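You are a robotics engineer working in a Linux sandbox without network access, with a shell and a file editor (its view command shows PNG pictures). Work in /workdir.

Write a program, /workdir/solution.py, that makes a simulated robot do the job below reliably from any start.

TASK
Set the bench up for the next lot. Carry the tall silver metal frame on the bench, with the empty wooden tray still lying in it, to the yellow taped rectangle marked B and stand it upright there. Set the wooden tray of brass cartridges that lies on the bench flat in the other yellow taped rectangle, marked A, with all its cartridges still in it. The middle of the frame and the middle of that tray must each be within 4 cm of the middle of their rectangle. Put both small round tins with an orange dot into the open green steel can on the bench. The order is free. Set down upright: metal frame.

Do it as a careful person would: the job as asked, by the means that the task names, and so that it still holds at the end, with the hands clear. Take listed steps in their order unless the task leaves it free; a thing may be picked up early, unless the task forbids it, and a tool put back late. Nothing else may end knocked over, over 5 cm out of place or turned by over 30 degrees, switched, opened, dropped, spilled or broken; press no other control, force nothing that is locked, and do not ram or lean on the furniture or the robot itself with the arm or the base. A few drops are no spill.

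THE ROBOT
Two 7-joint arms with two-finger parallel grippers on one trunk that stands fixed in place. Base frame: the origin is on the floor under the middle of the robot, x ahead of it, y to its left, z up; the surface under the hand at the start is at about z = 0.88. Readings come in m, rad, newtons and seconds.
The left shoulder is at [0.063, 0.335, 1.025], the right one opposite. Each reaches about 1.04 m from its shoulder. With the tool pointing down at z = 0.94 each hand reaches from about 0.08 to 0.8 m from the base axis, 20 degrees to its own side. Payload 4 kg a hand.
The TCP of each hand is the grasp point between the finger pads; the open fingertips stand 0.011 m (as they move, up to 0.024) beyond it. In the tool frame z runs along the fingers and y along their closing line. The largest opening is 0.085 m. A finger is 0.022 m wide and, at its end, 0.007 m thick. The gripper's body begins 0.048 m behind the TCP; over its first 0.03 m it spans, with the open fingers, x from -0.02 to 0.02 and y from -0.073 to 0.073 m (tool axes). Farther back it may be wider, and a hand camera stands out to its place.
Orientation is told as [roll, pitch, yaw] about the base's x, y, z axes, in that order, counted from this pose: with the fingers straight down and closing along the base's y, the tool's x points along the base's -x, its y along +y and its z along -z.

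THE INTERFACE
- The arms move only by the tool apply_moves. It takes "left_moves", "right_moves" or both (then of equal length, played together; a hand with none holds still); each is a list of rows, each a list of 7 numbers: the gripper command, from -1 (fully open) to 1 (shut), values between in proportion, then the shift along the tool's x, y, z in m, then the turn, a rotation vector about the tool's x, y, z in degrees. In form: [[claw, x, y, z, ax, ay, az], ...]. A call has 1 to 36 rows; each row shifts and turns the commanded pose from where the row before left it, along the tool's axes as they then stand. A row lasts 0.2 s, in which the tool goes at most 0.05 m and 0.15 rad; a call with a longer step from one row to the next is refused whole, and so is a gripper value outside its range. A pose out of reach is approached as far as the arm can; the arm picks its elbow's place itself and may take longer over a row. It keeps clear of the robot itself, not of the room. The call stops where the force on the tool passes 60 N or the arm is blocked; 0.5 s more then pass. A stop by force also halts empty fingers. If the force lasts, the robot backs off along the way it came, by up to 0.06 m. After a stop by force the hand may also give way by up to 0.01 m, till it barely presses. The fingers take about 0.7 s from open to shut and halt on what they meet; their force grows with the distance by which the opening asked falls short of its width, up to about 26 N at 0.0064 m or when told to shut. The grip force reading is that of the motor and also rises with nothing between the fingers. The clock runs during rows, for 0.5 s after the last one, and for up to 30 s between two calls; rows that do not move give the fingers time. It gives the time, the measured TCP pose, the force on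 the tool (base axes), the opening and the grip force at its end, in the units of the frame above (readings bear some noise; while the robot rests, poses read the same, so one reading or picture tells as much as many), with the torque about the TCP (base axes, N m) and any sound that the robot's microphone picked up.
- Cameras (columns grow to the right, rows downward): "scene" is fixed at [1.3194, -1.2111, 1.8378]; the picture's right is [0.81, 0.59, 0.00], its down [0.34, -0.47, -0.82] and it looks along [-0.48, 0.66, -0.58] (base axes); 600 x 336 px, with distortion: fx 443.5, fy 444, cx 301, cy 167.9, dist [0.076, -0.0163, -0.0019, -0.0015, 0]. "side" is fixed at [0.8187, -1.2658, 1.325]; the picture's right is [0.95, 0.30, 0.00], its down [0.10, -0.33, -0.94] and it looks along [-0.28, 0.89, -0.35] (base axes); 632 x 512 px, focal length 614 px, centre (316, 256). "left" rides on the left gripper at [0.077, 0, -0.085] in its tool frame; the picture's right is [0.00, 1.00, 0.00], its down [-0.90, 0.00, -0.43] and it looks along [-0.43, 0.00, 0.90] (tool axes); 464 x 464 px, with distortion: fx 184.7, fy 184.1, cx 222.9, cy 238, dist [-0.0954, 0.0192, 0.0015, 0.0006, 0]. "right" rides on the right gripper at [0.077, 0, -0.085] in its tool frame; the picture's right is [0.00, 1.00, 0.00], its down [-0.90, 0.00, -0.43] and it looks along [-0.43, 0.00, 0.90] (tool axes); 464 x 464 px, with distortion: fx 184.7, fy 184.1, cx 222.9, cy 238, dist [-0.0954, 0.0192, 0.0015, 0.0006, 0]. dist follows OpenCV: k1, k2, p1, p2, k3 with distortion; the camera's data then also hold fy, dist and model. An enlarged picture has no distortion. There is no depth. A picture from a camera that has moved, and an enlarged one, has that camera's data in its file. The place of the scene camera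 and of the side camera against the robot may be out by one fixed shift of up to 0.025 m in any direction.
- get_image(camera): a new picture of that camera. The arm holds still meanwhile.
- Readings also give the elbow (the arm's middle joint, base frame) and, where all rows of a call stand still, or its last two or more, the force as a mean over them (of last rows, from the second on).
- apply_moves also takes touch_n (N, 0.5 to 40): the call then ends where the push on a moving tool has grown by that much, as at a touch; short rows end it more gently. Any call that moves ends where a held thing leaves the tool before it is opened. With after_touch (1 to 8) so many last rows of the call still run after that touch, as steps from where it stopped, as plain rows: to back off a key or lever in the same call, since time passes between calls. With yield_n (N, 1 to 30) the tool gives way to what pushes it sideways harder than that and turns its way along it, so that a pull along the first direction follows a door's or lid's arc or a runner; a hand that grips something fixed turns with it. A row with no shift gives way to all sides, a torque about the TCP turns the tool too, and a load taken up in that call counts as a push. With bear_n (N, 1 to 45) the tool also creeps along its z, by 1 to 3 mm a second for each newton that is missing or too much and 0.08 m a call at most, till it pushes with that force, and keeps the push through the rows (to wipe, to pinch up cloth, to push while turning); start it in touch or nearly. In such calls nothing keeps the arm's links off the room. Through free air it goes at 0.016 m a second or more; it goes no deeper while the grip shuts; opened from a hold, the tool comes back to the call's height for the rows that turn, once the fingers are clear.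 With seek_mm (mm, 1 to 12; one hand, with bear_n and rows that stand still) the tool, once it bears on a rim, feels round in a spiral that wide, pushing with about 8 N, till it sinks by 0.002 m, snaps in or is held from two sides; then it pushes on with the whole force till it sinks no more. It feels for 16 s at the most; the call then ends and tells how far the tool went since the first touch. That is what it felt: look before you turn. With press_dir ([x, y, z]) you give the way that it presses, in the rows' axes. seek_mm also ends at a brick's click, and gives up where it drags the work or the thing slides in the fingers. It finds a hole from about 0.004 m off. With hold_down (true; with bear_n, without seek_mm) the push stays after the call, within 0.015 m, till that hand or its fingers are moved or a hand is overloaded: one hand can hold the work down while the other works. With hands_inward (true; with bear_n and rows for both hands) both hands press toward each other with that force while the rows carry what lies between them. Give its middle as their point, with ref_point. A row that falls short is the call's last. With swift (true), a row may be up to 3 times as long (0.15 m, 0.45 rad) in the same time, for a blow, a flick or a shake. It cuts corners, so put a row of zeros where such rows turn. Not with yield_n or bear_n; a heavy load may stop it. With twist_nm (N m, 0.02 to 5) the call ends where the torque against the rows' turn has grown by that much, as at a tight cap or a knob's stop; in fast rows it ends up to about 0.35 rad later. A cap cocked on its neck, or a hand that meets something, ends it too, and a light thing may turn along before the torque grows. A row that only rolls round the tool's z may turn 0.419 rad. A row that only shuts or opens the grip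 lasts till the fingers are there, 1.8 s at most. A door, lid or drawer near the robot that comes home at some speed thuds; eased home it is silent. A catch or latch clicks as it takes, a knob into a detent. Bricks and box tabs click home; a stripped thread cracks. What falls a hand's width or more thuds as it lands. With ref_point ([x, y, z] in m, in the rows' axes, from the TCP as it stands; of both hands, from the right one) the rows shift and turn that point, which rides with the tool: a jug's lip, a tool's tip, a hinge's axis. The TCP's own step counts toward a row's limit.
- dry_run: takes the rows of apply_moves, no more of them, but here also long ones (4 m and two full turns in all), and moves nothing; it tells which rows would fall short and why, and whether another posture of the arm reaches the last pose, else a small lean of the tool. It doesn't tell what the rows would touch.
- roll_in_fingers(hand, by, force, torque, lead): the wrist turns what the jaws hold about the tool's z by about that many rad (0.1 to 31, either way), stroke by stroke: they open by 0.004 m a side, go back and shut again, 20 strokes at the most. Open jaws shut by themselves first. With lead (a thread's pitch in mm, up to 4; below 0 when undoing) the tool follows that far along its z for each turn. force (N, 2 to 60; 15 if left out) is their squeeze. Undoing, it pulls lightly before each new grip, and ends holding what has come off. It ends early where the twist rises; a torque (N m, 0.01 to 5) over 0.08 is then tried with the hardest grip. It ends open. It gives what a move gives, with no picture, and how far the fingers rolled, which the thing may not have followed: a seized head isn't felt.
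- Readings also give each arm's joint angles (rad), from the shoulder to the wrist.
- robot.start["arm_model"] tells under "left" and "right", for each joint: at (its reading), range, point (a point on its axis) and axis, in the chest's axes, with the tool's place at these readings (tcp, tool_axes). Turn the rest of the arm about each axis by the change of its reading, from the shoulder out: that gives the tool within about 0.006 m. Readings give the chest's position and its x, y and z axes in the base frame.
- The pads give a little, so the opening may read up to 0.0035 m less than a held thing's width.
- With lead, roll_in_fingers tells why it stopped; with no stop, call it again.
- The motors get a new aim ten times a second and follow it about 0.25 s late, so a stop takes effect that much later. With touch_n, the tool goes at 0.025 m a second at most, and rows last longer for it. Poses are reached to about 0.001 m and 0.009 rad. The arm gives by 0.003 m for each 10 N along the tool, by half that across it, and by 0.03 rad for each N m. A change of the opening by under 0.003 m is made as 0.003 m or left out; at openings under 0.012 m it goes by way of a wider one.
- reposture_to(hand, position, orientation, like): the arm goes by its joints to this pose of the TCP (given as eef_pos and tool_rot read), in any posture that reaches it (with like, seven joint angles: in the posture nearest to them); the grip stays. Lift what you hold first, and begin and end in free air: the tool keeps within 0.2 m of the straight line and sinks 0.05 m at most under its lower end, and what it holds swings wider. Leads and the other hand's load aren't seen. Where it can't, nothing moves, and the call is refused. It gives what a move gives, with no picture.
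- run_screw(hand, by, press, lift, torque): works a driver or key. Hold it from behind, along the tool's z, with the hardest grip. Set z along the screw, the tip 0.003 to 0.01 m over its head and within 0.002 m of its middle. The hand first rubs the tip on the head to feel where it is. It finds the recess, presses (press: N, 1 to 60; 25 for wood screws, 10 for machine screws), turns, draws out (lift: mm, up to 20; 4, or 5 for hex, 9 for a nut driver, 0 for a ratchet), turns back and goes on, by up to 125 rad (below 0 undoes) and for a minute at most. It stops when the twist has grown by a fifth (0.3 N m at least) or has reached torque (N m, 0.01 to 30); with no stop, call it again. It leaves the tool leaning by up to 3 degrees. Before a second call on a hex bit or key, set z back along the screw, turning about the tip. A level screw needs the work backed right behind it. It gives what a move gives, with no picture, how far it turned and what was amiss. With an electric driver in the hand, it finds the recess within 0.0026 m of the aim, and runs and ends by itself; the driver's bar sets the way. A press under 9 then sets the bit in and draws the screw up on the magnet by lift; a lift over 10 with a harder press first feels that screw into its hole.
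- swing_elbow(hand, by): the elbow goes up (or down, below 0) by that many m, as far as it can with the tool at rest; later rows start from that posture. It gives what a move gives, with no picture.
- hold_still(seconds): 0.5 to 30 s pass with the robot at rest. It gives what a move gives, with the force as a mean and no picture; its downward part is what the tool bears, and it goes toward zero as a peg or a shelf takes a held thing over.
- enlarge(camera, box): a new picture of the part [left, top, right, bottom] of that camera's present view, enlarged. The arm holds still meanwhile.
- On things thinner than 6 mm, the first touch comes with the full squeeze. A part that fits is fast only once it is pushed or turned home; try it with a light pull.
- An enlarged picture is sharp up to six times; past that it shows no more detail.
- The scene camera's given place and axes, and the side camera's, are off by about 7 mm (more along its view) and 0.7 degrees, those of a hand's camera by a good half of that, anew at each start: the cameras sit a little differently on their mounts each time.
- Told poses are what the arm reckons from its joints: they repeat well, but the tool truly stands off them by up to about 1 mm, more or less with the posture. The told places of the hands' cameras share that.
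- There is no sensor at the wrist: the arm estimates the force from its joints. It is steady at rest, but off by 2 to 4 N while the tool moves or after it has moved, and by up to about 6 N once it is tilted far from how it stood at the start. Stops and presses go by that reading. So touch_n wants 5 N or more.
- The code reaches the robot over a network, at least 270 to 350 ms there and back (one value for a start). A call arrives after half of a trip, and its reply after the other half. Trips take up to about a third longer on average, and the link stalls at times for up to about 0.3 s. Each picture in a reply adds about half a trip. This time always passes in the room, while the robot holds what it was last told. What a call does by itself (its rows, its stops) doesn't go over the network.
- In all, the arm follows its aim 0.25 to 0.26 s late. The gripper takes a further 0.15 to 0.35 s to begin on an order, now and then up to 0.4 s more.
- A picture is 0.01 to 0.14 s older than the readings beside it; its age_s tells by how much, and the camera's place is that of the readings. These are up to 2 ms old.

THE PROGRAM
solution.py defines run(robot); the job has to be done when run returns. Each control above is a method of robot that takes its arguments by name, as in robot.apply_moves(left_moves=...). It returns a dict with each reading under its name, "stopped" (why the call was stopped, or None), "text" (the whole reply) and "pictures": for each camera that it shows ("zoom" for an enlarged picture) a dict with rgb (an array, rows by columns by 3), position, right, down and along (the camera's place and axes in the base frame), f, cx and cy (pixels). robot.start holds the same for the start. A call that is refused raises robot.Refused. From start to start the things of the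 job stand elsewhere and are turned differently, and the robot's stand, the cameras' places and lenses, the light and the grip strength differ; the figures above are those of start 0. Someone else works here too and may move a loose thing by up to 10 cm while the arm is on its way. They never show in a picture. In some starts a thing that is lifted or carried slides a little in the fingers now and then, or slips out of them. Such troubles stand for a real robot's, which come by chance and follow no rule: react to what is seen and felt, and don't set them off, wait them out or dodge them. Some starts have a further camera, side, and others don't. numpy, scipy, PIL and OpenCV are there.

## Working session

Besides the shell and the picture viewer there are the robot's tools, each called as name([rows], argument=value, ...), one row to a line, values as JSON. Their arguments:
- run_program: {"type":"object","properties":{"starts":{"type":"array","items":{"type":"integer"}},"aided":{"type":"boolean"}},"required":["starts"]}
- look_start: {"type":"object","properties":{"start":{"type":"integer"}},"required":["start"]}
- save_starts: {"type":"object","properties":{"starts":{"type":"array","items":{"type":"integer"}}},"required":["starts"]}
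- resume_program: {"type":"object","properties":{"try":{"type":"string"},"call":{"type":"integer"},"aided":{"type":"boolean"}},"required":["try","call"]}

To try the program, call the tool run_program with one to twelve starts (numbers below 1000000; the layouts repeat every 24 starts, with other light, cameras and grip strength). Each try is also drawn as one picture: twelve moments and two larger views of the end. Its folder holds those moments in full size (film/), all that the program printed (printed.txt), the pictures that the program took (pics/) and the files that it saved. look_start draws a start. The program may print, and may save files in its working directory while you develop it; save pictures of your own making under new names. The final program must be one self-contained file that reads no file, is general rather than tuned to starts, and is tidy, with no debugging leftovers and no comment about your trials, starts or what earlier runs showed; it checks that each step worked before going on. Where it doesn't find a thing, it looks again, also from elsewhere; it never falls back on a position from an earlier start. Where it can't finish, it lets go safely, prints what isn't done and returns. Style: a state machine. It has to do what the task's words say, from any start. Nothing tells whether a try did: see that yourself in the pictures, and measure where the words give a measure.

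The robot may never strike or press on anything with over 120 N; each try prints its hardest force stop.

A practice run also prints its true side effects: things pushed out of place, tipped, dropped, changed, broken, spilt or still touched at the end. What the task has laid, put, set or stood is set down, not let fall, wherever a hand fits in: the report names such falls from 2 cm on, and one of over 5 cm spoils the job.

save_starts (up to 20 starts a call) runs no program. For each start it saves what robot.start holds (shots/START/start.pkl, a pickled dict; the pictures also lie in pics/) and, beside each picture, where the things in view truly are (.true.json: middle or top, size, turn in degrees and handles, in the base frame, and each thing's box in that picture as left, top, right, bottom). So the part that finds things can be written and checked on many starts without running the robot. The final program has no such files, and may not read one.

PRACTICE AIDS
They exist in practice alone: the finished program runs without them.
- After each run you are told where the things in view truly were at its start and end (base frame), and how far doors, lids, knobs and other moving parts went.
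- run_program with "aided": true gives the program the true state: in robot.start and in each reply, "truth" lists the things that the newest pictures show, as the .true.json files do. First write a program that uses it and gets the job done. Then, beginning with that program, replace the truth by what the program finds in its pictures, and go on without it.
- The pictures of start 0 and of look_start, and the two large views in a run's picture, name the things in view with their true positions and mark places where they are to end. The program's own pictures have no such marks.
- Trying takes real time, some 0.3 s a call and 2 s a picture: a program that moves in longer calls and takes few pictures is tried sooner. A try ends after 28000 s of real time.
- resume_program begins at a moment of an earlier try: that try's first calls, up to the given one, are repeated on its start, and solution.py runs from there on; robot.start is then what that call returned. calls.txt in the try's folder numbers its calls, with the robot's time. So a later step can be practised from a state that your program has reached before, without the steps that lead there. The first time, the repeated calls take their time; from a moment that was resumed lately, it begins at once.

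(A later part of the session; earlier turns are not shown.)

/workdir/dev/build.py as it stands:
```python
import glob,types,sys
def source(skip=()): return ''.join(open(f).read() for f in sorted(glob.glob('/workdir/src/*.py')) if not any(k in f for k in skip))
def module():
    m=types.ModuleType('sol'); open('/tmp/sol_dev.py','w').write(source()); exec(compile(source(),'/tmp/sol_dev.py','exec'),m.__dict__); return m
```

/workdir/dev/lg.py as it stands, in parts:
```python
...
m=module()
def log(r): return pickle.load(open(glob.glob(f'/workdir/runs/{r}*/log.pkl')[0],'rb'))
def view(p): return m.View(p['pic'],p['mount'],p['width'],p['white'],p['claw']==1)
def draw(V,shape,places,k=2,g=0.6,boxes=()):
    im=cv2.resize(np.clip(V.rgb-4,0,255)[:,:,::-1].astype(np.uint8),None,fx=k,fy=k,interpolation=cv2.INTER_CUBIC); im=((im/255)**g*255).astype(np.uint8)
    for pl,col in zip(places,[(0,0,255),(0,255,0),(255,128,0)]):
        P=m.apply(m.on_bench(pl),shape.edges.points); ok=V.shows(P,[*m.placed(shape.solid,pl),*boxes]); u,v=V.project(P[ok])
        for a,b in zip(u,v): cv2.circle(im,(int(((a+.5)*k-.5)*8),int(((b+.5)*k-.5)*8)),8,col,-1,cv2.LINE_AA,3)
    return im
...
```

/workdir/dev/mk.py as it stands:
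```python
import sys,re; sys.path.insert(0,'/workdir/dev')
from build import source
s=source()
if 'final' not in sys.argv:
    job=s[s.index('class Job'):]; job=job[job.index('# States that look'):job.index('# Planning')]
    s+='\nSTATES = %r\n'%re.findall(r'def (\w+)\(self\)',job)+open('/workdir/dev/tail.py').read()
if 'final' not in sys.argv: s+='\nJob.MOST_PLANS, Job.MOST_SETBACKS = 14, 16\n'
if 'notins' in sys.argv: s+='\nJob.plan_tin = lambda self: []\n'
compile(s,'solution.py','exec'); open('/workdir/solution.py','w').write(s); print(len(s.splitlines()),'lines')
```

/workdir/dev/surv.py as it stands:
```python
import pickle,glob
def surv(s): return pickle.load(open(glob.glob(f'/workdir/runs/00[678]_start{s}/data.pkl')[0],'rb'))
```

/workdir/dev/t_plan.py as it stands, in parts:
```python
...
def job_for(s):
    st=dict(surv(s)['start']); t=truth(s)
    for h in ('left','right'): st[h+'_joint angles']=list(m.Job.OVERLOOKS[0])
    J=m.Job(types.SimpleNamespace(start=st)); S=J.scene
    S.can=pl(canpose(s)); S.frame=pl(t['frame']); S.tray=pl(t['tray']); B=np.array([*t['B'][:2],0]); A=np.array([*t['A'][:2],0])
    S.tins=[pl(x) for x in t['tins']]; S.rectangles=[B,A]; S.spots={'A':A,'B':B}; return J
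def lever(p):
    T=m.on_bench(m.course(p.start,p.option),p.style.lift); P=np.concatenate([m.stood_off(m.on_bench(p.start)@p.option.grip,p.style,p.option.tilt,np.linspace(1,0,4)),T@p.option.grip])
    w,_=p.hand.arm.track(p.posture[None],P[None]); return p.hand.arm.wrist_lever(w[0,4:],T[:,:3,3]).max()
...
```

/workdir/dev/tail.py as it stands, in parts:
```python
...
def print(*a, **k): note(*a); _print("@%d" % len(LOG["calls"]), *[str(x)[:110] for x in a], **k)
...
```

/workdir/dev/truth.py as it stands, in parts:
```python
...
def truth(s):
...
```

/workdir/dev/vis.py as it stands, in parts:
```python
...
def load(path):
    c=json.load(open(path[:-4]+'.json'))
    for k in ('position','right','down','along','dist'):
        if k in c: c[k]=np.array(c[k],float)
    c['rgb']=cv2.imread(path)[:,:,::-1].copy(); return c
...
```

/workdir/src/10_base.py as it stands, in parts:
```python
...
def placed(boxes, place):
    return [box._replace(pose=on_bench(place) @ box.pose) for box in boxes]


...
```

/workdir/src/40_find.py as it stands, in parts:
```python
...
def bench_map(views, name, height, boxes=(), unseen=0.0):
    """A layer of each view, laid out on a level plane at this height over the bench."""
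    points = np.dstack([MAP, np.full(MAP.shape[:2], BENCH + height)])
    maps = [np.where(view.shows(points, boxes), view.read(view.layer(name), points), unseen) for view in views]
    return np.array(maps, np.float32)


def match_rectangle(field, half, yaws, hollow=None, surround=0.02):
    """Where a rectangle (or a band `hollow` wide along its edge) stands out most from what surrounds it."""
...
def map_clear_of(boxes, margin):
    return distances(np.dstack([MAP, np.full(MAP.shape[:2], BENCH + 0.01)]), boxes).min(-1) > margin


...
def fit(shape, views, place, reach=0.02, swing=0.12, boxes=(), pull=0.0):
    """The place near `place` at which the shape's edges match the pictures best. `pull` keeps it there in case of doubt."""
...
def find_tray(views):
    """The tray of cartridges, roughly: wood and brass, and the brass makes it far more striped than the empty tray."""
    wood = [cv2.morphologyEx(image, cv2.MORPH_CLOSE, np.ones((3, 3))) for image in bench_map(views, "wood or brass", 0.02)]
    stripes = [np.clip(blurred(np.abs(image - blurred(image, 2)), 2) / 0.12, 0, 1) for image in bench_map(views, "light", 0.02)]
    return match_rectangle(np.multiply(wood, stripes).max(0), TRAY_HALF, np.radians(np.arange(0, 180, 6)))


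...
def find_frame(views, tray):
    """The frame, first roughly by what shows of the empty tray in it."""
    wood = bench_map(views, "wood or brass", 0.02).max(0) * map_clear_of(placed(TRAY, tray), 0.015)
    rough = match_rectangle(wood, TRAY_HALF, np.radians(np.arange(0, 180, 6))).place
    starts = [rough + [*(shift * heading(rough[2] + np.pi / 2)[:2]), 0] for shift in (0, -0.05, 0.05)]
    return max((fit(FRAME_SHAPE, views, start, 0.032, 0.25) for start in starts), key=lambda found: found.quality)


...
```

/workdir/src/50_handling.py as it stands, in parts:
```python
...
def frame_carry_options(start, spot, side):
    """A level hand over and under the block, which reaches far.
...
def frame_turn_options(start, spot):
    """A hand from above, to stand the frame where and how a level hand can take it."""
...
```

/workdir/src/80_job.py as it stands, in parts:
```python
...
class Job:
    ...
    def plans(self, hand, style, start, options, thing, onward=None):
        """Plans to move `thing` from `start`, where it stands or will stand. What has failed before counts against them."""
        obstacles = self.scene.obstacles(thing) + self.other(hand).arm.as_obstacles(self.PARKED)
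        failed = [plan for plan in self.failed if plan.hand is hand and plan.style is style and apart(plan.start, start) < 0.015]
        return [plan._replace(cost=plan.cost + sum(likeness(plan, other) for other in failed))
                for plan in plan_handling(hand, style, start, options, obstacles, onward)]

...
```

View /workdir/runs/031_start120/film.png

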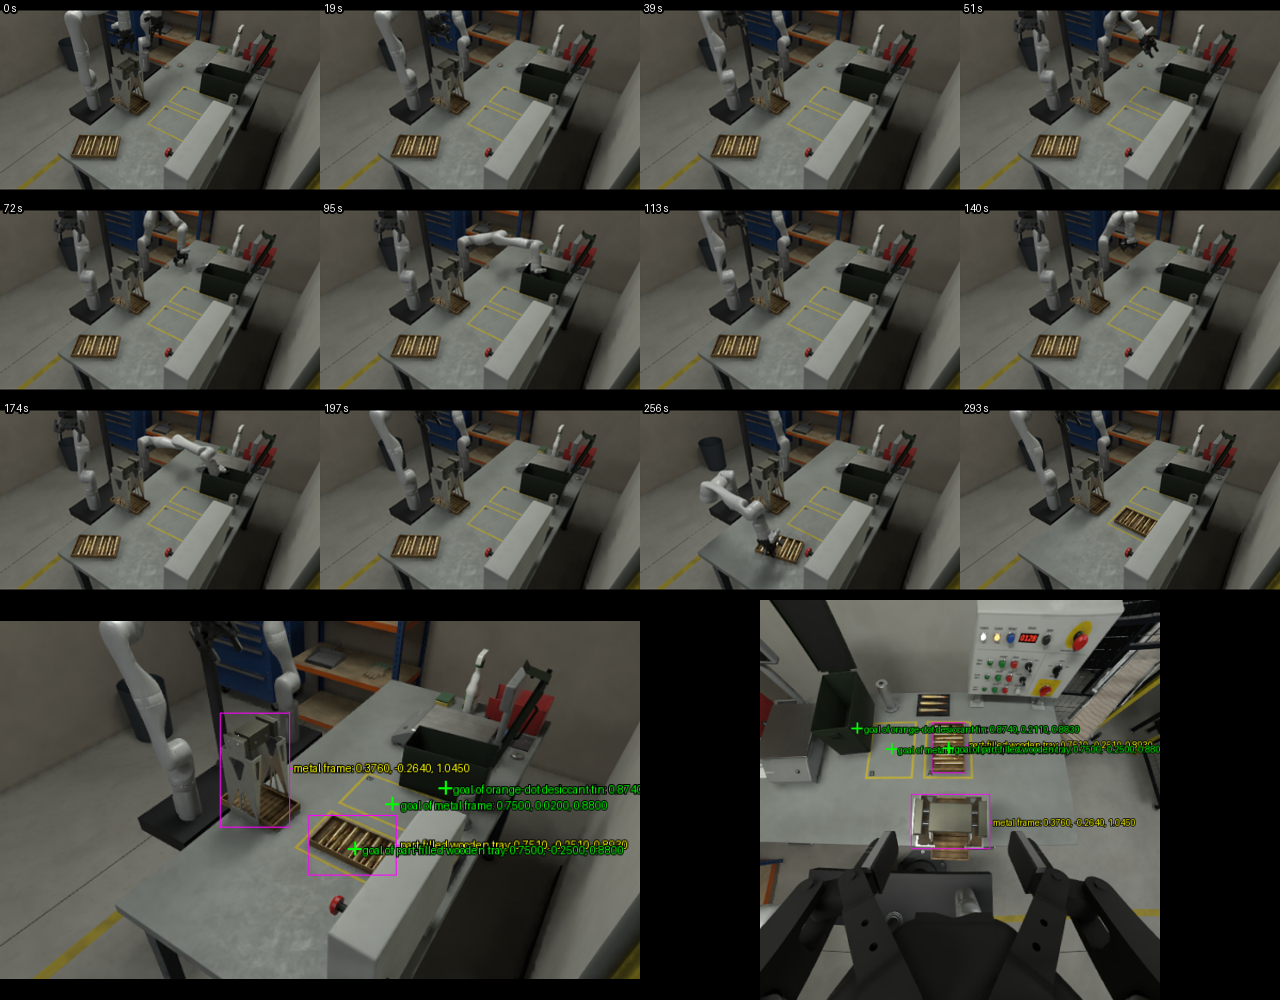

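View /workdir/runs/031_start124/film.png

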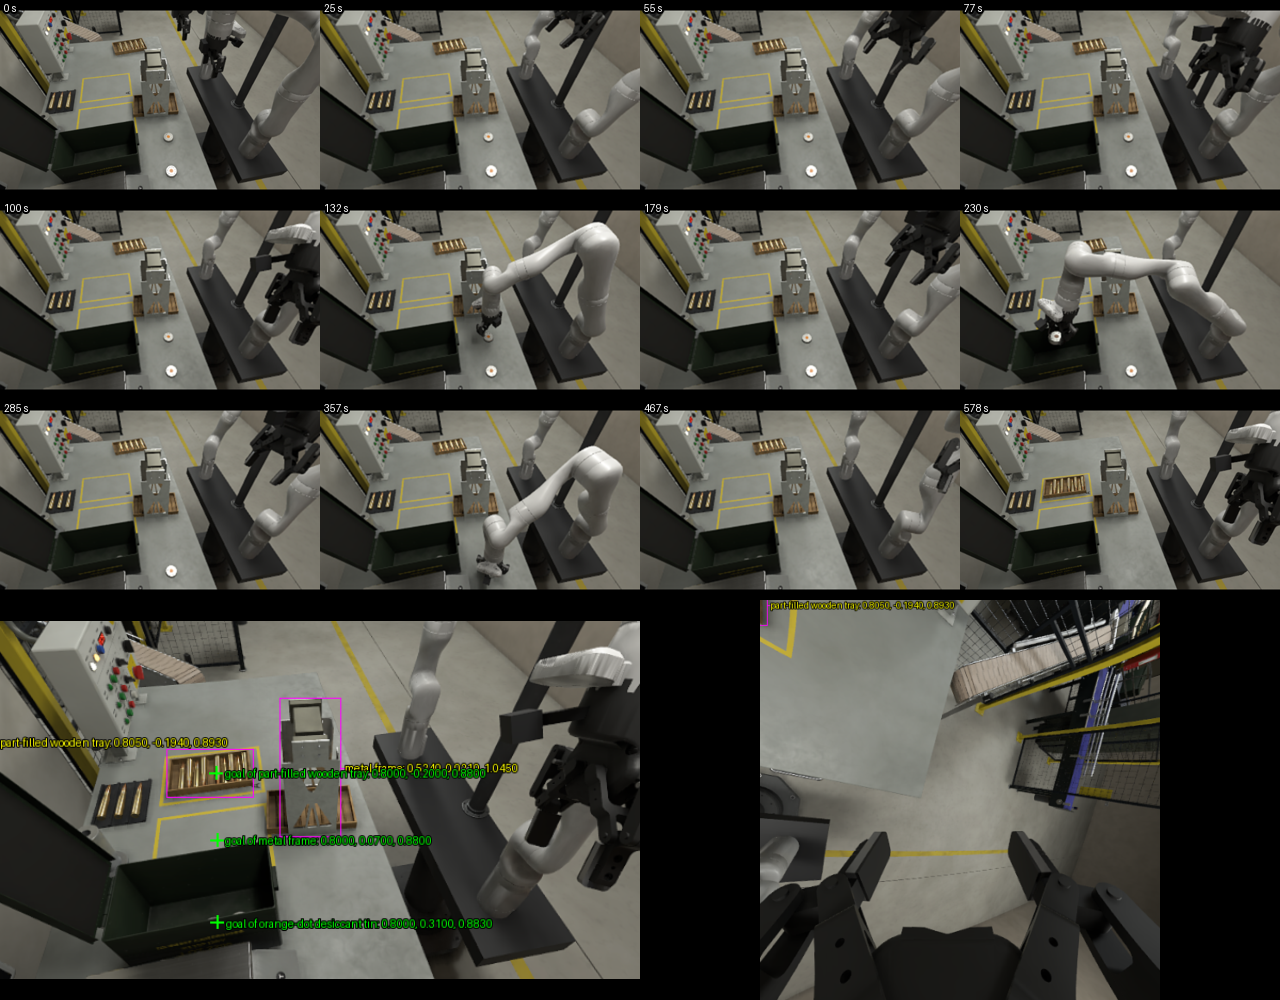

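```bash
cd /workdir; ls runs/031_start120/pics | head -80 | tr '\n' ' '; echo; ls runs/031_start124/pics | grep png | tr '\n' ' '; cut -c1-110 runs/031_start120/calls.txt | tail -50; cat dev/lg.py; cat dev/replay.py | head -40
```

```text
000_left.json 000_left.png 000_right.json 000_right.png 000_scene.json 000_scene.png 000_side.json 000_side.png 007_left.json 007_left.png 014_right.json 014_right.png 016_left.json 016_left.png 017_right.json 017_right.png 018_zoom.json 018_zoom.png 019_zoom.json 019_zoom.png 021_zoom.json 021_zoom.png 022_zoom.json 022_zoom.png 029_left.json 029_left.png 033_left.json 033_left.png 038_left.json 038_left.png 041_left.json 041_left.png 050_left.json 050_left.png 056_left.json 056_left.png 059_left.json 059_left.png 067_left.json 067_left.png 068_right.json 068_right.png 069_zoom.json 069_zoom.png 070_zoom.json 070_zoom.png 080_left.json 080_left.png 082_left.json 082_left.png 091_left.json 091_left.png 096_left.json 096_left.png 098_left.json 098_left.png 105_left.json 105_left.png 106_right.json 106_right.png 108_zoom.json 108_zoom.png 109_zoom.json 109_zoom.png 116_right.json 116_right.png 119_right.json 119_right.png 121_right.json 121_right.png 135_left.json 135_left.png 136_right.json 136_right.png 137_zoom.json 137_zoom.png 138_zoom.json 138_zoom.png 
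000_left.png 000_right.png 000_scene.png 000_side.png 007_left.png 014_right.png 015_left.png 016_right.png 017_zoom.png 018_zoom.png 020_zoom.png 021_zoom.png 022_zoom.png 029_left.png 030_right.png 031_zoom.png 032_zoom.png 043_left.png 044_right.png 045_zoom.png 046_zoom.png 057_left.png 058_right.png 059_zoom.png 060_zoom.png 069_left.png 073_left.png 078_left.png 081_left.png 093_left.png 094_right.png 095_zoom.png 096_zoom.png 098_zoom.png 099_zoom.png 105_left.png 106_right.png 107_zoom.png 108_zoom.png 117_left.png 118_right.png 119_zoom.png 120_zoom.png 126_left.png 128_left.png 136_left.png 141_left.png 143_left.png 150_left.png 151_right.png 152_zoom.png 153_zoom.png 154_zoom.png 160_left.png 161_right.png 162_zoom.png 163_zoom.png 171_left.png 172_right.png 173_zoom.png 175_zoom.png 183_left.png 184_right.png 185_zoom.png 186_zoom.png 194_left.png 196_left.png 203_left.png 208_left.png 210_left.png 217_left.png 218_right.png 219_zoom.png 220_zoom.png 225_left.png 226_right.png 227_zoom.png 228_zoom.png 236_left.png 237_right.png 238_zoom.png 239_zoom.png 247_left.png 248_right.png 249_zoom.png 250_zoom.png 256_right.png 258_right.png 260_right.png 272_left.png 273_right.png 274_zoom.png 276_zoom.png 281_left.png 282_right.png 283_zoom.png 284_zoom.png 292_left.png 293_right.png 294_zoom.png 295_zoom.png 302_left.png 303_right.png 304_zoom.png 59 142.7 s reposture_to
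60 143.0 s get_image
61 146.3 s apply_moves
62 146.6 s get_image
63 150.3 s apply_moves
64 152.4 s apply_moves
65 154.8 s apply_moves
66 157.8 s reposture_to
67 160.3 s reposture_to
68 162.7 s reposture_to
69 163.0 s get_image
70 174.4 s apply_moves
71 175.9 s apply_moves
72 179.3 s apply_moves
73 179.6 s get_image
74 183.2 s apply_moves
75 183.6 s get_image
76 186.7 s reposture_to
77 189.4 s reposture_to
78 191.1 s apply_moves
79 193.4 s reposture_to
80 195.8 s reposture_to
81 196.2 s get_image
82 196.6 s get_image
83 198.6 s enlarge
84 204.0 s enlarge
85 226.4 s reposture_to
86 228.8 s reposture_to
87 230.7 s apply_moves
88 233.3 s reposture_to
89 236.1 s reposture_to
90 236.4 s get_image
91 239.4 s apply_moves
92 239.8 s get_image
93 243.3 s apply_moves
94 243.6 s get_image
95 245.5 s apply_moves
96 256.3 s apply_moves
97 269.0 s apply_moves
98 270.4 s apply_moves
99 272.9 s apply_moves
100 275.2 s reposture_to
101 277.6 s reposture_to
102 280.1 s reposture_to
103 282.8 s reposture_to
104 284.7 s apply_moves
105 285.0 s get_image
106 285.5 s get_image
107 287.2 s enlarge
108 292.5 s enlarge
import sys,pickle,glob,numpy as np,cv2; sys.path.insert(0,'/workdir/dev')
np.set_printoptions(suppress=True,linewidth=200,precision=4)
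from build import module; from mont import mont
m=module()
def log(r): return pickle.load(open(glob.glob(f'/workdir/runs/{r}*/log.pkl')[0],'rb'))
def view(p): return m.View(p['pic'],p['mount'],p['width'],p['white'],p['claw']==1)
def draw(V,shape,places,k=2,g=0.6,boxes=()):
    im=cv2.resize(np.clip(V.rgb-4,0,255)[:,:,::-1].astype(np.uint8),None,fx=k,fy=k,interpolation=cv2.INTER_CUBIC); im=((im/255)**g*255).astype(np.uint8)
    for pl,col in zip(places,[(0,0,255),(0,255,0),(255,128,0)]):
        P=m.apply(m.on_bench(pl),shape.edges.points); ok=V.shows(P,[*m.placed(shape.solid,pl),*boxes]); u,v=V.project(P[ok])
        for a,b in zip(u,v): cv2.circle(im,(int(((a+.5)*k-.5)*8),int(((b+.5)*k-.5)*8)),8,col,-1,cv2.LINE_AA,3)
    return im
def err(p,t,per=2*np.pi): return '(%3.0f %3.0f %4.1f)'%((p[0]-t[0])*1e3,(p[1]-t[1])*1e3,np.degrees(m.wrap(p[2]-t[2],per)))
"""Replay a logged run offline: the same code gets the same replies; refused calls are shown."""
from lg import *
import types
class Stop(Exception): pass
def replay(r,until,src=None):
    L=log(r); pics={p['n']:p for p in L['pics']}
    src=src or open('/workdir/solution.py').read(); src=src[:src.index('\nSTATES =')]
    M=types.ModuleType('x'); exec(src,M.__dict__)
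    class R:
        start=L['start']; n=0; refused=[]
        class Refused(Exception): pass
        def __getattr__(s,name):
            def call(**kw):
                if s.n>=until: raise Stop
                st,nm,k,o=L['calls'][s.n]
                if nm!=name or (name=='reposture_to' and np.abs(np.subtract(k['like'],kw['like'])).max()>0.02):
                    s.refused.append((s.n,name,kw)); raise s.Refused('x')
                s.n+=1; o=dict(o)
                if s.n in pics: o['pictures']={('zoom' if name=='enlarge' else kw['camera']):pics[s.n]['pic']}
                return o
            return call
    rb=R(); J=M.Job(rb)
    try: J.run()
    except Stop: pass
    return J,rb,L
if __name__=='__main__':
    J,rb,L=replay(sys.argv[1],int(sys.argv[2]))
    for n,name,kw in rb.refused:
        a=J.hands[kw.get('hand')=='right'].arm; q0=np.array(L['calls'][n-1][3][kw['hand']+'_joint angles']); q=np.array(kw['like']); P=a.chain(np.linspace(q0,q,5))[0]
        print(n,np.round(q0,2),np.round(q,2),'tcp',P[-1,7],'elbow-tcp',np.round(P[:,3,2]-P[:,7,2],3),'elbow-wrist',np.round(P[:,3,2]-P[:,5,2],3),np.round(kw['orientation'],2))
```

```bash
cd /workdir; cp solution.py old/final_v1.py; ls shots | sort -n | tr '\n' ' '; echo; cat dev/truth.py; cat dev/t_plan.py; cat dev/feas.py | head -50; cat dev/par.sh; python3 dev/mk.py
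```

```text
0 1 2 3 4 5 6 7 8 9 10 11 12 13 14 15 16 17 18 19 20 21 22 23 24 25 26 27 28 29 30 31 
import pickle,glob,json,numpy as np
from surv import surv
def truth(s):
    s=s%24
    T=list(surv(s)['truth'])
    for f in glob.glob(f'/workdir/shots/{s}/pics/*.true.json'): T+=json.load(open(f))['things']
    o={'tins':[]}
    for t in T:
        n=t['name']
        if n=='metal frame': o['frame']=(*t['centre'][:2],t['yaw'])
        elif n=='part-filled wooden tray': o['tray']=(*t['centre'][:2],t['yaw'])
        elif n=='taped spot A': o['A']=(*t['top'][:2],t['yaw'])
        elif n=='taped spot B': o['B']=(*t['top'][:2],t['yaw'])
        elif n.startswith('orange'):
            if tuple(t['centre'][:2]) not in o['tins']: o['tins'].append(tuple(t['centre'][:2]))
        elif n=='can lid': o['lid']=(t['pivot'],t['axis'],t['centre'])
        elif 'can' in n and 'latch' not in n: o['can']=(*t.get('centre',t.get('top'))[:2],t['yaw']); o['canraw']=t
    return o
import sys,time,types; sys.path.insert(0,'/workdir/dev')
from lg import *; from truth import *; from feas import canpose
def pl(p): return np.array([p[0],p[1],np.radians(p[2]) if len(p)>2 else 0])
def job_for(s):
    st=dict(surv(s)['start']); t=truth(s)
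    for h in ('left','right'): st[h+'_joint angles']=list(m.Job.OVERLOOKS[0])
    J=m.Job(types.SimpleNamespace(start=st)); S=J.scene
    S.can=pl(canpose(s)); S.frame=pl(t['frame']); S.tray=pl(t['tray']); B=np.array([*t['B'][:2],0]); A=np.array([*t['A'][:2],0])
    S.tins=[pl(x) for x in t['tins']]; S.rectangles=[B,A]; S.spots={'A':A,'B':B}; return J
def lever(p):
    T=m.on_bench(m.course(p.start,p.option),p.style.lift); P=np.concatenate([m.stood_off(m.on_bench(p.start)@p.option.grip,p.style,p.option.tilt,np.linspace(1,0,4)),T@p.option.grip])
    w,_=p.hand.arm.track(p.posture[None],P[None]); return p.hand.arm.wrist_lever(w[0,4:],T[:,:3,3]).max()
if __name__=='__main__':
  for s in map(int,sys.argv[1].split(',')):
    J=job_for(s); S=J.scene; out=[]; t0=time.time()
    while S.tins:
        P=J.plan_tin()
        if not P: out.append('tin NONE'); S.tins=[]; break
        out.append('tin %.1f'%P[0].cost); S.tins=[t for t in S.tins if t is not P[0].start]
    for k in range(3):
        P=J.plan_frame()
        if not P:
            if not S.in_place(S.frame,'B'): out.append('frame NONE')
            break
        p=P[0]; S.frame=p.option.goal; out.append('%s %s %.1f lev %.3f'%('turn' if p.style is m.FRAME_TURN else 'carry',p.hand.name[0],p.cost,lever(p))+(' (%.2f %.2f %.0f)'%(*S.frame[:2],np.degrees(m.wrap(S.frame[2],np.pi))) if p.style is m.FRAME_TURN else ' skew %.0f'%np.degrees(m.wrap(S.frame[2]-np.pi/2,np.pi))))
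    P=J.plan_tray(); out.append('tray %s %.1f'%(P[0].hand.name[0],P[0].cost) if P else 'tray NONE')
    print(s,' | '.join(out),'%.0fs'%(time.time()-t0),flush=True)
import sys; sys.path.insert(0,'/workdir/dev')
import numpy as np
from truth import *
from kin import Arm
from col import *
from vis import Rz
from scipy.spatial.transform import Rotation as Rot
def canpose(s):
    t=truth(s)
    if 'lid' in t:
        piv,ax,_=t['lid']; d=np.array([ax[1],-ax[0]]); d/=np.linalg.norm(d)
        return (*(np.array(piv[:2])-0.151*d),np.degrees(np.arctan2(d[1],d[0])))
    if s==20: return (0.958,0.271,6.5)
    return (t['can'][0],t['can'][1],t['can'][2]-90)
def can_boxes(c):
    R=Rz(c[2]); o=np.array([c[0],c[1],0]); B=[]
    def add(ctr,half,L=np.eye(3)): B.append((o+R@np.array(ctr),R@L,np.array(half)))
    for s in (-1,1):
        add([0,s*0.076,0.97],[0.147,0.001,0.091]); add([s*0.146,0,0.97],[0.001,0.077,0.091])
    L=np.array([[0.225,0,0.974],[0,1,0],[-0.974,0,0.225]]).T; h=np.array([0.151,0,1.061])
    add(h+L@[0.153,0,0.005],[0.153,0.081,0.013],L)
    add(h+L@[0.305,0,0.04],[0.012,0.028,0.045],L)
    return B
def dist(S,r,B):
    out=[]
    for c,R,h in B:
        d=np.abs((S-c)@R)-h
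        out.append(np.linalg.norm(np.maximum(d,0),axis=-1)+np.minimum(d.max(-1),0)-r)
    return np.stack(out,-1)
def evalq(arm,q,c,B,w=0.06):
    S,r=spheres(arm,q,w); P,ax,R=arm.fk(q); tin=P[:,7]+0.015*R[:,:,2]
    D=dist(S,r,B)
    loc=(tin-[c[0],c[1],0])@Rz(c[2])
    wall=np.minimum(D[:,:,:4].min((1,2)),np.minimum(0.075-np.abs(loc[:,1]),0.145-np.abs(loc[:,0]))-0.026); lid=D[:,:,4:].min((1,2))
    return wall,lid,tin,R,loc
if __name__=='__main__':
  rng=np.random.default_rng(0)
  for s in map(int,sys.argv[1].split(',')):
    arm=Arm(surv(s)['start'],'left'); c=canpose(s); B=can_boxes(c)
    for zt in (0.905,0.93):
        best=[]
        for psi in (0,90,180,270):
            from xlib import tool,u
            R0=tool([0.2,-0.3 if psi in (0,180) else 0.3,-1],u(psi+45)); Q=arm.ik(np.array([min(c[0],0.78),c[1],zt+0.015]),R0,n=300)
            Q=Q[np.abs(Q[:,0])<2]
            if not len(Q): continue
            def cost(q):
                wall,lid,tin,R,loc=evalq(arm,q,c,B)
                return -np.minimum(wall,lid*0.5)+3*np.abs(tin[:,2]-zt)+np.maximum(0,np.maximum(arm.lo+0.1-q,q-arm.hi+0.1)).sum(1)
            Q=Q[np.argsort(cost(Q))[:3]]
#!/bin/bash
export OMP_NUM_THREADS=1 OPENBLAS_NUM_THREADS=1
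cd /workdir
python3 $1 ${2:-0,1,2,3,4,5,6,7,8,9,10,11} > v/f1.txt 2>&1 &
python3 $1 ${3:-12,13,14,15,16,17,18,19,20,21,22,23} > v/f2.txt 2>&1
wait; cat v/f1.txt v/f2.txt
1765 lines
```

run_program(starts=[120,124], aided=true)

```text
start 120: the program ran to its end; ended at 283 s after 109 calls; force stops 0; side effects: none; picture: runs/032_start120/film.png
truly, at the start (base frame, m): metal frame middle [0.376, -0.264, 1.045], turned 88.0 degrees; taped spot B top [0.75, 0.02, 0.88], turned -90.0 degrees; part-filled wooden tray middle [0.466, -0.674, 0.893], turned 122.0 degrees; taped spot A top [0.75, -0.25, 0.88], turned -90.0 degrees; orange-dot desiccant tin middle [0.42, 0.379, 0.887], turned 87.0 degrees; orange-dot desiccant tin middle [0.33, 0.29, 0.887], turned 123.0 degrees; empty wooden tray middle [0.376, -0.264, 0.897], turned 88.0 degrees
truly, at the end (base frame, m): metal frame middle [0.376, -0.264, 1.045], turned 88.0 degrees; taped spot B top [0.75, 0.02, 0.88], turned -90.0 degrees; part-filled wooden tray middle [0.75, -0.25, 0.893], turned 90.0 degrees; taped spot A top [0.75, -0.25, 0.88], turned -90.0 degrees; orange-dot desiccant tin middle [0.829, 0.188, 0.891], turned 79.0 degrees; lot 2208 steel can top [0.874, 0.211, 0.883], turned 94.0 degrees; orange-dot desiccant tin middle [0.87, 0.223, 0.891], turned -129.0 degrees
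truly, parts that move: bench scale tare button slides from 0 (shut) to 2 (open) mm: -0 at the start, -0 to -0 on the way, -0 at the end; can lid turns from 0 (shut) to 103 (open) degrees: 103 at the start, 103 to 103 on the way, 103 at the end; left bench drawer slides from 0 (shut) to 360 (open) mm: 0 at the start, 0 to 0 on the way, 0 at the end; can latch turns from 0 (shut) to 70 (open) degrees: -0 at the start, -0 to -0 on the way, -0 at the end; reset button slides from 0 (shut) to 4 (open) mm: -0 at the start, -0 to -0 on the way, -0 at the end
@109 Not done: the frame is not seen standing in B
real 248 cpu 60

start 124: the program ran to its end; ended at 451 s after 206 calls; force stops 0; side effects: none; picture: runs/032_start124/film.png
truly, at the start (base frame, m): metal frame middle [0.524, 0.021, 1.045], turned -96.0 degrees; taped spot B top [0.8, 0.07, 0.88], turned -90.0 degrees; part-filled wooden tray middle [0.615, -0.627, 0.893], turned -83.0 degrees; taped spot A top [0.8, -0.2, 0.88], turned -90.0 degrees; orange-dot desiccant tin middle [0.496, 0.243, 0.887], turned -124.0 degrees; orange-dot desiccant tin middle [0.522, 0.411, 0.887], turned -111.0 degrees; empty wooden tray middle [0.524, 0.021, 0.897], turned -96.0 degrees
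truly, at the end (base frame, m): metal frame middle [0.524, 0.021, 1.045], turned -96.0 degrees; taped spot B top [0.8, 0.07, 0.88], turned -90.0 degrees; part-filled wooden tray middle [0.8, -0.195, 0.893], turned -90.0 degrees; taped spot A top [0.8, -0.2, 0.88], turned -90.0 degrees; orange-dot desiccant tin middle [0.744, 0.291, 0.891], turned -106.0 degrees; lot 2208 steel can top [0.8, 0.31, 0.883], turned 90.0 degrees; orange-dot desiccant tin middle [0.805, 0.288, 0.891], turned -89.0 degrees
truly, parts that move: bench scale tare button slides from 0 (shut) to 2 (open) mm: -0 at the start, -0 to -0 on the way, -0 at the end; left bench drawer slides from 0 (shut) to 360 (open) mm: 0 at the start, 0 to 0 on the way, 0 at the end; can lid turns from 0 (shut) to 103 (open) degrees: 103 at the start, 103 to 103 on the way, 103 at the end; can latch turns from 0 (shut) to 70 (open) degrees: -0 at the start, -0 to -0 on the way, -0 at the end
@206 Not done: the frame is not seen standing in B
@206 Not done: the tray of cartridges is not seen lying in A
real 346 cpu 60
```

```bash
cd /workdir; cat runs/032_start120/events.txt | grep -v "^@[0-9]* ->" | cut -c1-160; echo; cat runs/032_start124/events.txt | grep -E "survey x|plan" | cut -c1-160; cd dev; python3 - <<'EOF'
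from truth import *
import json,glob
for s in range(24):
    t=truth(s); print(s,t['frame'],t['tray'],t['tins'],t['B'])
print()
for s in range(24,32):
    for f in glob.glob(f'/workdir/shots/{s}/pics/*scene.true.json'):
        print(s,[(t['name'][:8],t.get('centre',t.get('top'))[:2],t.get('yaw')) for t in json.load(open(f))['things'] if 'frame' in t['name'] or 'part' in t['name']])
EOF
```

```text
@17 survey x1 frame(-3 -0 0.5) tray(-3 -1 -0.5) can(4 -3 -0.8) tin(3 -1) tin(4 -2) in 0
@25   fit can(4 -2 -0.3) q0.70 views 2
@25   entry room [ 9. 76.] drop 0.011
@25 plan tin 0.051 left 2.7 [0.424 0.377 0.   ] [0.424 0.377 0.   ]
@30   look tin(1 -3) q0.82 shift 3
@32   look tin(0 -2) q0.64 shift 1
@39   fit can(5 -2 -0.3) q0.65 views 1
@39   entry room [ 9. 76.] drop 0.011
@54 survey x1 frame(-2 -0 0.4) tray(-3 -1 -0.5) can(5 -2 -0.3) tin(3 -0) in 1
@54   entry room [ 9. 76.] drop 0.013
@54 plan tin 0.051 left 4.3 [0.333 0.29  0.   ] [0.333 0.29  0.   ]
@61   look tin(0 -1) q0.79 shift 3
@63   look tin(0 -0) q0.66 shift 0
@70   fit can(5 -3 0.2) q0.68 views 1
@70   entry room [ 9. 78.] drop 0.013
@85 survey x1 frame(-2 0 0.4) tray(-3 -2 -0.5) can(5 -3 0.2) in 2
@85 plan tray 0.004 right 3.2 [ 0.463 -0.676  2.121] [ 0.75  -0.25   1.571]
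@91   look tray(-2 -1 -0.4) q0.74 shift 1
@93   look tray(-2 -1 -0.6) q0.74 shift 1
@95   look tray(-3 -1 -0.8) q0.72 shift 0
@109 survey x1 frame(-2 0 0.4) tray(-1 -2 0.3) can(5 -3 0.2) in 2
@109 Not done: the frame is not seen standing in B

@37 survey x3 frame(3 2 0.7) tray(-3 3 -0.6) can(8 3 -0.9) tin(-2 2) tin(-1 1) in 0
@42 plan tin 0.051 left 2.0 [0.494 0.245 0.   ] [0.494 0.245 0.   ]
@98 survey x4 frame:None tray(3 -0 -0.7) can(5 1 -0.3) tin(-1 1) in 1
@98 plan tin 0.051 left 2.2 [0.521 0.412 0.   ] [0.521 0.412 0.   ]
@156 survey x4 frame:None tray(3 0 -0.7) can(6 1 -0.2) in 2
@156 plan tray 0.004 right 2.1 [ 0.618 -0.627  4.821] [ 0.8   -0.195 -1.571]
@206 survey x4 frame:None tray:None can(6 1 -0.2) in 2
0 (0.376, -0.264, 88.0) (0.466, -0.674, 122.0) [(0.42, 0.379), (0.33, 0.29)] (0.75, 0.02, -90.0)
1 (0.515, 0.041, 30.0) (0.643, -0.529, -147.0) [(0.476, 0.313), (0.555, 0.503)] (0.8, 0.07, -90.0)
2 (0.422, 0.072, 53.0) (0.402, -0.443, -143.0) [(0.374, 0.261), (0.325, 0.344)] (0.75, 0.07, -90.0)
3 (0.543, 0.007, 71.0) (0.466, -0.415, -173.0) [(0.408, 0.352), (0.561, 0.449)] (0.8, 0.02, -90.0)
4 (0.524, 0.021, -96.0) (0.615, -0.627, -83.0) [(0.496, 0.243), (0.522, 0.411)] (0.8, 0.07, -90.0)
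5 (0.429, 0.056, -134.0) (0.524, -0.532, -110.0) [(0.494, 0.405), (0.367, 0.292)] (0.75, 0.07, -90.0)
6 (0.495, 0.044, -16.0) (0.593, -0.445, -108.0) [(0.508, 0.467), (0.495, 0.272)] (0.8, 0.12, -90.0)
7 (0.408, 0.055, 10.0) (0.398, -0.438, -170.0) [(0.471, 0.345), (0.446, 0.456)] (0.75, 0.07, -90.0)
8 (0.424, -0.213, 4.0) (0.556, -0.474, 34.0) [(0.61, 0.1), (0.462, 0.108)] (0.8, 0.07, -90.0)
9 (0.403, -0.196, 36.0) (0.416, -0.465, 133.0) [(0.401, 0.065), (0.377, 0.362)] (0.75, 0.07, -90.0)
10 (0.494, -0.187, -72.0) (0.559, -0.465, 74.0) [(0.494, 0.134), (0.428, 0.491)] (0.8, 0.07, -90.0)
11 (0.533, 0.038, -28.0) (0.704, -0.395, 87.0) [(0.534, 0.415), (0.481, 0.178)] (0.8, 0.12, -90.0)
12 (0.537, -0.095, -54.0) (0.664, -0.56, 117.0) [(0.622, 0.419), (0.445, 0.448)] (0.85, 0.07, -90.0)
13 (0.425, 0.117, -133.0) (0.59, -0.437, 180.0) [(0.4, 0.416), (0.486, 0.594)] (0.8, 0.12, -90.0)
14 (0.448, -0.08, 164.0) (0.666, -0.47, 59.0) [(0.434, 0.213), (0.433, 0.493)] (0.8, 0.12, -90.0)
15 (0.402, -0.192, -37.0) (0.465, -0.504, -121.0) [(0.337, 0.012), (0.478, 0.136)] (0.75, 0.02, -90.0)
16 (0.455, -0.157, 84.0) (0.467, -0.571, 158.0) [(0.48, 0.164), (0.547, 0.484)] (0.8, 0.07, -90.0)
17 (0.441, -0.105, 1.0) (0.419, -0.582, -91.0) [(0.475, 0.09), (0.472, 0.408)] (0.75, 0.07, -90.0)
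18 (0.627, 0.074, -175.0) (0.716, -0.564, -5.0) [(0.466, 0.059), (0.603, 0.456)] (0.85, 0.07, -90.0)
19 (0.49, -0.019, -134.0) (0.594, -0.608, -100.0) [(0.476, 0.182), (0.524, 0.283)] (0.8, 0.07, -90.0)
20 (0.641, 0.088, 9.0) (0.706, -0.588, -166.0) [(0.445, 0.003), (0.512, 0.37)] (0.85, 0.07, -90.0)
21 (0.44, -0.225, 116.0) (0.762, -0.412, -92.0) [(0.518, 0.105), (0.574, 0.188)] (0.8, 0.07, -90.0)
22 (0.458, 0.061, 68.0) (0.537, -0.315, -29.0) [(0.562, 0.238), (0.501, 0.546)] (0.8, 0.07, -90.0)
23 (0.519, -0.111, 174.0) (0.569, -0.568, 91.0) [(0.482, 0.166), (0.367, 0.378)] (0.75, 0.07, -90.0)

24 [('metal fr', [0.376, -0.264], 88.0), ('part-fil', [0.466, -0.674], 122.0)]
25 [('metal fr', [0.515, 0.041], 30.0), ('part-fil', [0.643, -0.529], -147.0)]
26 [('metal fr', [0.422, 0.072], 53.0), ('part-fil', [0.402, -0.443], -143.0)]
27 [('metal fr', [0.543, 0.007], 71.0), ('part-fil', [0.466, -0.415], -173.0)]
28 [('metal fr', [0.524, 0.021], -96.0), ('part-fil', [0.615, -0.627], -83.0)]
29 [('metal fr', [0.429, 0.056], -134.0), ('part-fil', [0.524, -0.532], -110.0)]
30 [('metal fr', [0.495, 0.044], -16.0), ('part-fil', [0.593, -0.445], -108.0)]
31 [('metal fr', [0.408, 0.055], 10.0), ('part-fil', [0.398, -0.438], -170.0)]
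```

```bash
cd /workdir/dev; cat > t_f124.py <<'EOF'
from lg import *
L=log('032_start124')
P=[p for p in L['pics'] if p['state']=='survey' and not p['zoom']]
print([(p['n'],p['hand']) for p in P])
ims=[]
for k in (0,6):
    V=[view(p) for p in P[k:k+2]]; T=P[k]['truth']
    tray=m.find_tray(V); fr=m.find_frame(V,tray.place)
    print('tray',tray,T['tray'],'frame',fr,T['frame'], 'at truth',m.fit(m.FRAME_SHAPE,V,T['frame'][0],0.01,0.05))
    wood=m.bench_map(V,"wood or brass",0.02)
    w=wood.max(0)*m.map_clear_of(m.placed(m.TRAY,tray.place),0.015)
    print(m.match_rectangle(w,m.TRAY_HALF,np.radians(np.arange(0,180,6))))
    if k==0:
        a=np.hstack([draw(v,m.FRAME_SHAPE,[],k=1,g=0.8) for v in V]); b=np.hstack([cv2.resize(np.uint8(x[::-1,::-1]*255),(464,246)) for x in wood]); ims=[a,cv2.cvtColor(b,cv2.COLOR_GRAY2BGR)]
cv2.imwrite('/workdir/v/f124.png',cv2.resize(np.vstack(ims),None,fx=1.4,fy=1.4))
EOF
python3 t_f124.py
```

```text
[(13, 'left'), (14, 'right'), (24, 'left'), (25, 'right'), (34, 'left'), (35, 'right'), (66, 'left'), (67, 'right'), (75, 'left'), (76, 'right'), (85, 'left'), (86, 'right'), (95, 'left'), (96, 'right'), (125, 'left'), (126, 'right'), (133, 'left'), (134, 'right'), (143, 'left'), (144, 'right'), (153, 'left'), (154, 'right'), (176, 'left'), (177, 'right'), (184, 'left'), (185, 'right'), (194, 'left'), (195, 'right'), (204, 'left'), (205, 'right')]
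tray Sighting(place=array([ 0.61  , -0.62  ,  1.6755]), quality=0.699234664440155) [array([ 0.615 , -0.627 , -1.4486])] frame Sighting(place=array([ 0.5094, -0.0001,  3.3256]), quality=0.10356521606445312) [array([ 0.524 ,  0.021 , -1.6755])] at truth Sighting(place=array([ 0.5274,  0.0224, -1.6697]), quality=0.39525435236428347)
Sighting(place=array([0.475 , 0.075 , 3.0369]), quality=0.4285414516925812)
tray Sighting(place=array([ 0.61  , -0.62  ,  1.6755]), quality=0.7035595178604126) [array([ 0.615 , -0.627 , -1.4486])] frame Sighting(place=array([0.499 , 0.0383, 3.2017]), quality=0.0815568200917024) [array([ 0.524 ,  0.021 , -1.6755])] at truth Sighting(place=array([ 0.5274,  0.0228, -1.6711]), quality=0.3937411710151337)
Sighting(place=array([0.475 , 0.075 , 3.0369]), quality=0.42762139439582825)
```

View /workdir/v/f124.png

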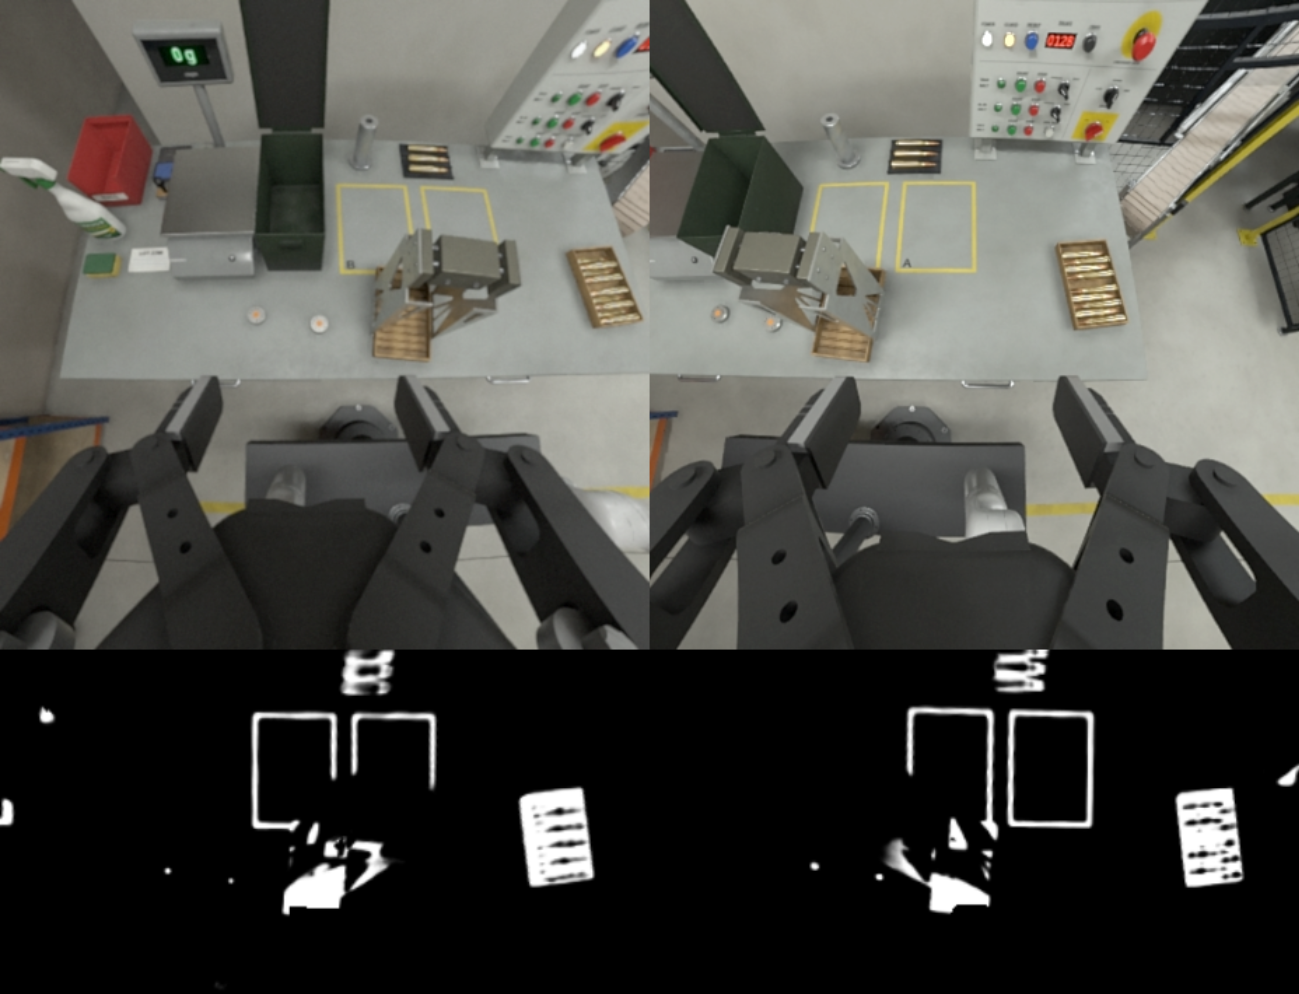

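```bash
cd /workdir/dev; cat > t_p0.py <<'EOF'
from t_plan import *
J=job_for(0); S=J.scene; S.tins=[]
f0=S.frame.copy()
for d in [(0,0,0),(-.002,0,.007),(-.004,0,0),(-.01,0,0),(0,0,.03),(0,0,-.03),(0.005,0,0.007),(-.03,0,0)]:
    S.frame=f0+d; t0=time.time()
    out=[]
    for h in J.hands:
        c=J.plans(h,m.FRAME_CARRY,S.frame,m.frame_carry_options(S.frame,S.spots['B'],h.side),S.frame)
        t=J.plans(h,m.FRAME_TURN,S.frame,m.frame_turn_options(S.frame,S.spots['B']),S.frame)
        out.append((h.name,len(c),len(t),t and round(t[0].cost,1),t and round(lever(t[0]),3), t and np.round(t[0].posture,2)))
    print(d,out,'%.0fs'%(time.time()-t0),flush=True)
EOF
OMP_NUM_THREADS=1 python3 t_p0.py; python3 - <<'EOF'
import pickle,numpy as np
np.set_printoptions(suppress=True,precision=3,linewidth=200)
s=pickle.load(open('/workdir/shots/0/start.pkl','rb'))
print(np.array(s['arm_model']['right']['range']).T); print(np.array(s['arm_model']['right']['point']))
EOF
ls /workdir/runs/*/log.pkl | wc -l; du -sh /workdir/runs; df -h /workdir | tail -1
```

```text
(0, 0, 0) [('left', 0, 10, np.float64(4.6), np.float64(0.119), array([ 1.43,  0.63,  1.15,  0.61, -0.79,  1.63,  0.75])), ('right', 0, 120, np.float64(2.2), np.float64(0.045), array([ 0.2 , -0.07, -0.25,  1.3 ,  0.24,  1.73, -1.97]))] 2s
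(-0.002, 0, 0.007) [('left', 0, 120, np.float64(3.2), np.float64(0.127), array([ 0.97,  0.56, -0.35,  0.58,  0.29,  1.53,  0.38])), ('right', 0, 120, np.float64(2.2), np.float64(0.045), array([ 0.22, -0.08, -0.23,  1.3 ,  0.24,  1.73, -1.97]))] 2s
(-0.004, 0, 0) [('left', 0, 120, np.float64(3.1), np.float64(0.127), array([ 0.96,  0.55, -0.35,  0.59,  0.29,  1.53,  0.39])), ('right', 0, 120, np.float64(2.2), np.float64(0.045), array([ 0.22, -0.08, -0.24,  1.3 ,  0.24,  1.73, -1.98]))] 2s
(-0.01, 0, 0) [('left', 0, 120, np.float64(2.7), np.float64(0.127), array([ 0.97,  0.54, -0.35,  0.61,  0.29,  1.52,  0.38])), ('right', 0, 120, np.float64(2.2), np.float64(0.045), array([ 0.3 , -0.09, -0.17,  1.32,  0.25,  1.73, -1.99]))] 2s
(0, 0, 0.03) [('left', 0, 120, np.float64(3.0), np.float64(0.127), array([ 1.01,  0.55, -0.23,  0.58,  0.22,  1.53,  0.39])), ('right', 0, 120, np.float64(2.2), np.float64(0.045), array([ 0.29, -0.08, -0.16,  1.3 ,  0.24,  1.72, -1.95]))] 2s
(0, 0, -0.03) [('left', 0, 0, [], [], []), ('right', 0, 120, np.float64(2.3), np.float64(0.045), array([ 0.21, -0.07, -0.25,  1.29,  0.25,  1.73, -2.01]))] 2s
(0.005, 0, 0.007) [('left', 0, 0, [], [], []), ('right', 0, 120, np.float64(2.2), np.float64(0.045), array([ 0.34, -0.07, -0.12,  1.29,  0.25,  1.73, -1.98]))] 2s
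(-0.03, 0, 0) [('left', 0, 120, np.float64(2.5), np.float64(0.127), array([ 0.97,  0.72, -0.06,  0.2 , -0.2 ,  1.87,  0.5 ])), ('right', 0, 120, np.float64(2.3), np.float64(0.045), array([ 0.28, -0.13, -0.2 ,  1.35,  0.24,  1.74, -2.01]))] 2s
[[-3.054 -2.199 -3.054  0.035 -3.054 -2.042 -3.054]
 [ 3.054  2.199  3.054  2.531  3.054  2.042  3.054]]
[[ 0.06  -0.33  -0.128]
 [ 0.063 -0.335  0.   ]
 [ 0.09  -0.327  0.209]
 [ 0.11  -0.308  0.417]
 [ 0.267 -0.197  0.498]
 [ 0.349 -0.143  0.539]
 [ 0.348 -0.143  0.371]]
83
6.9G	/workdir/runs
/dev/vda        252G  8.6G   73G  11% /
```

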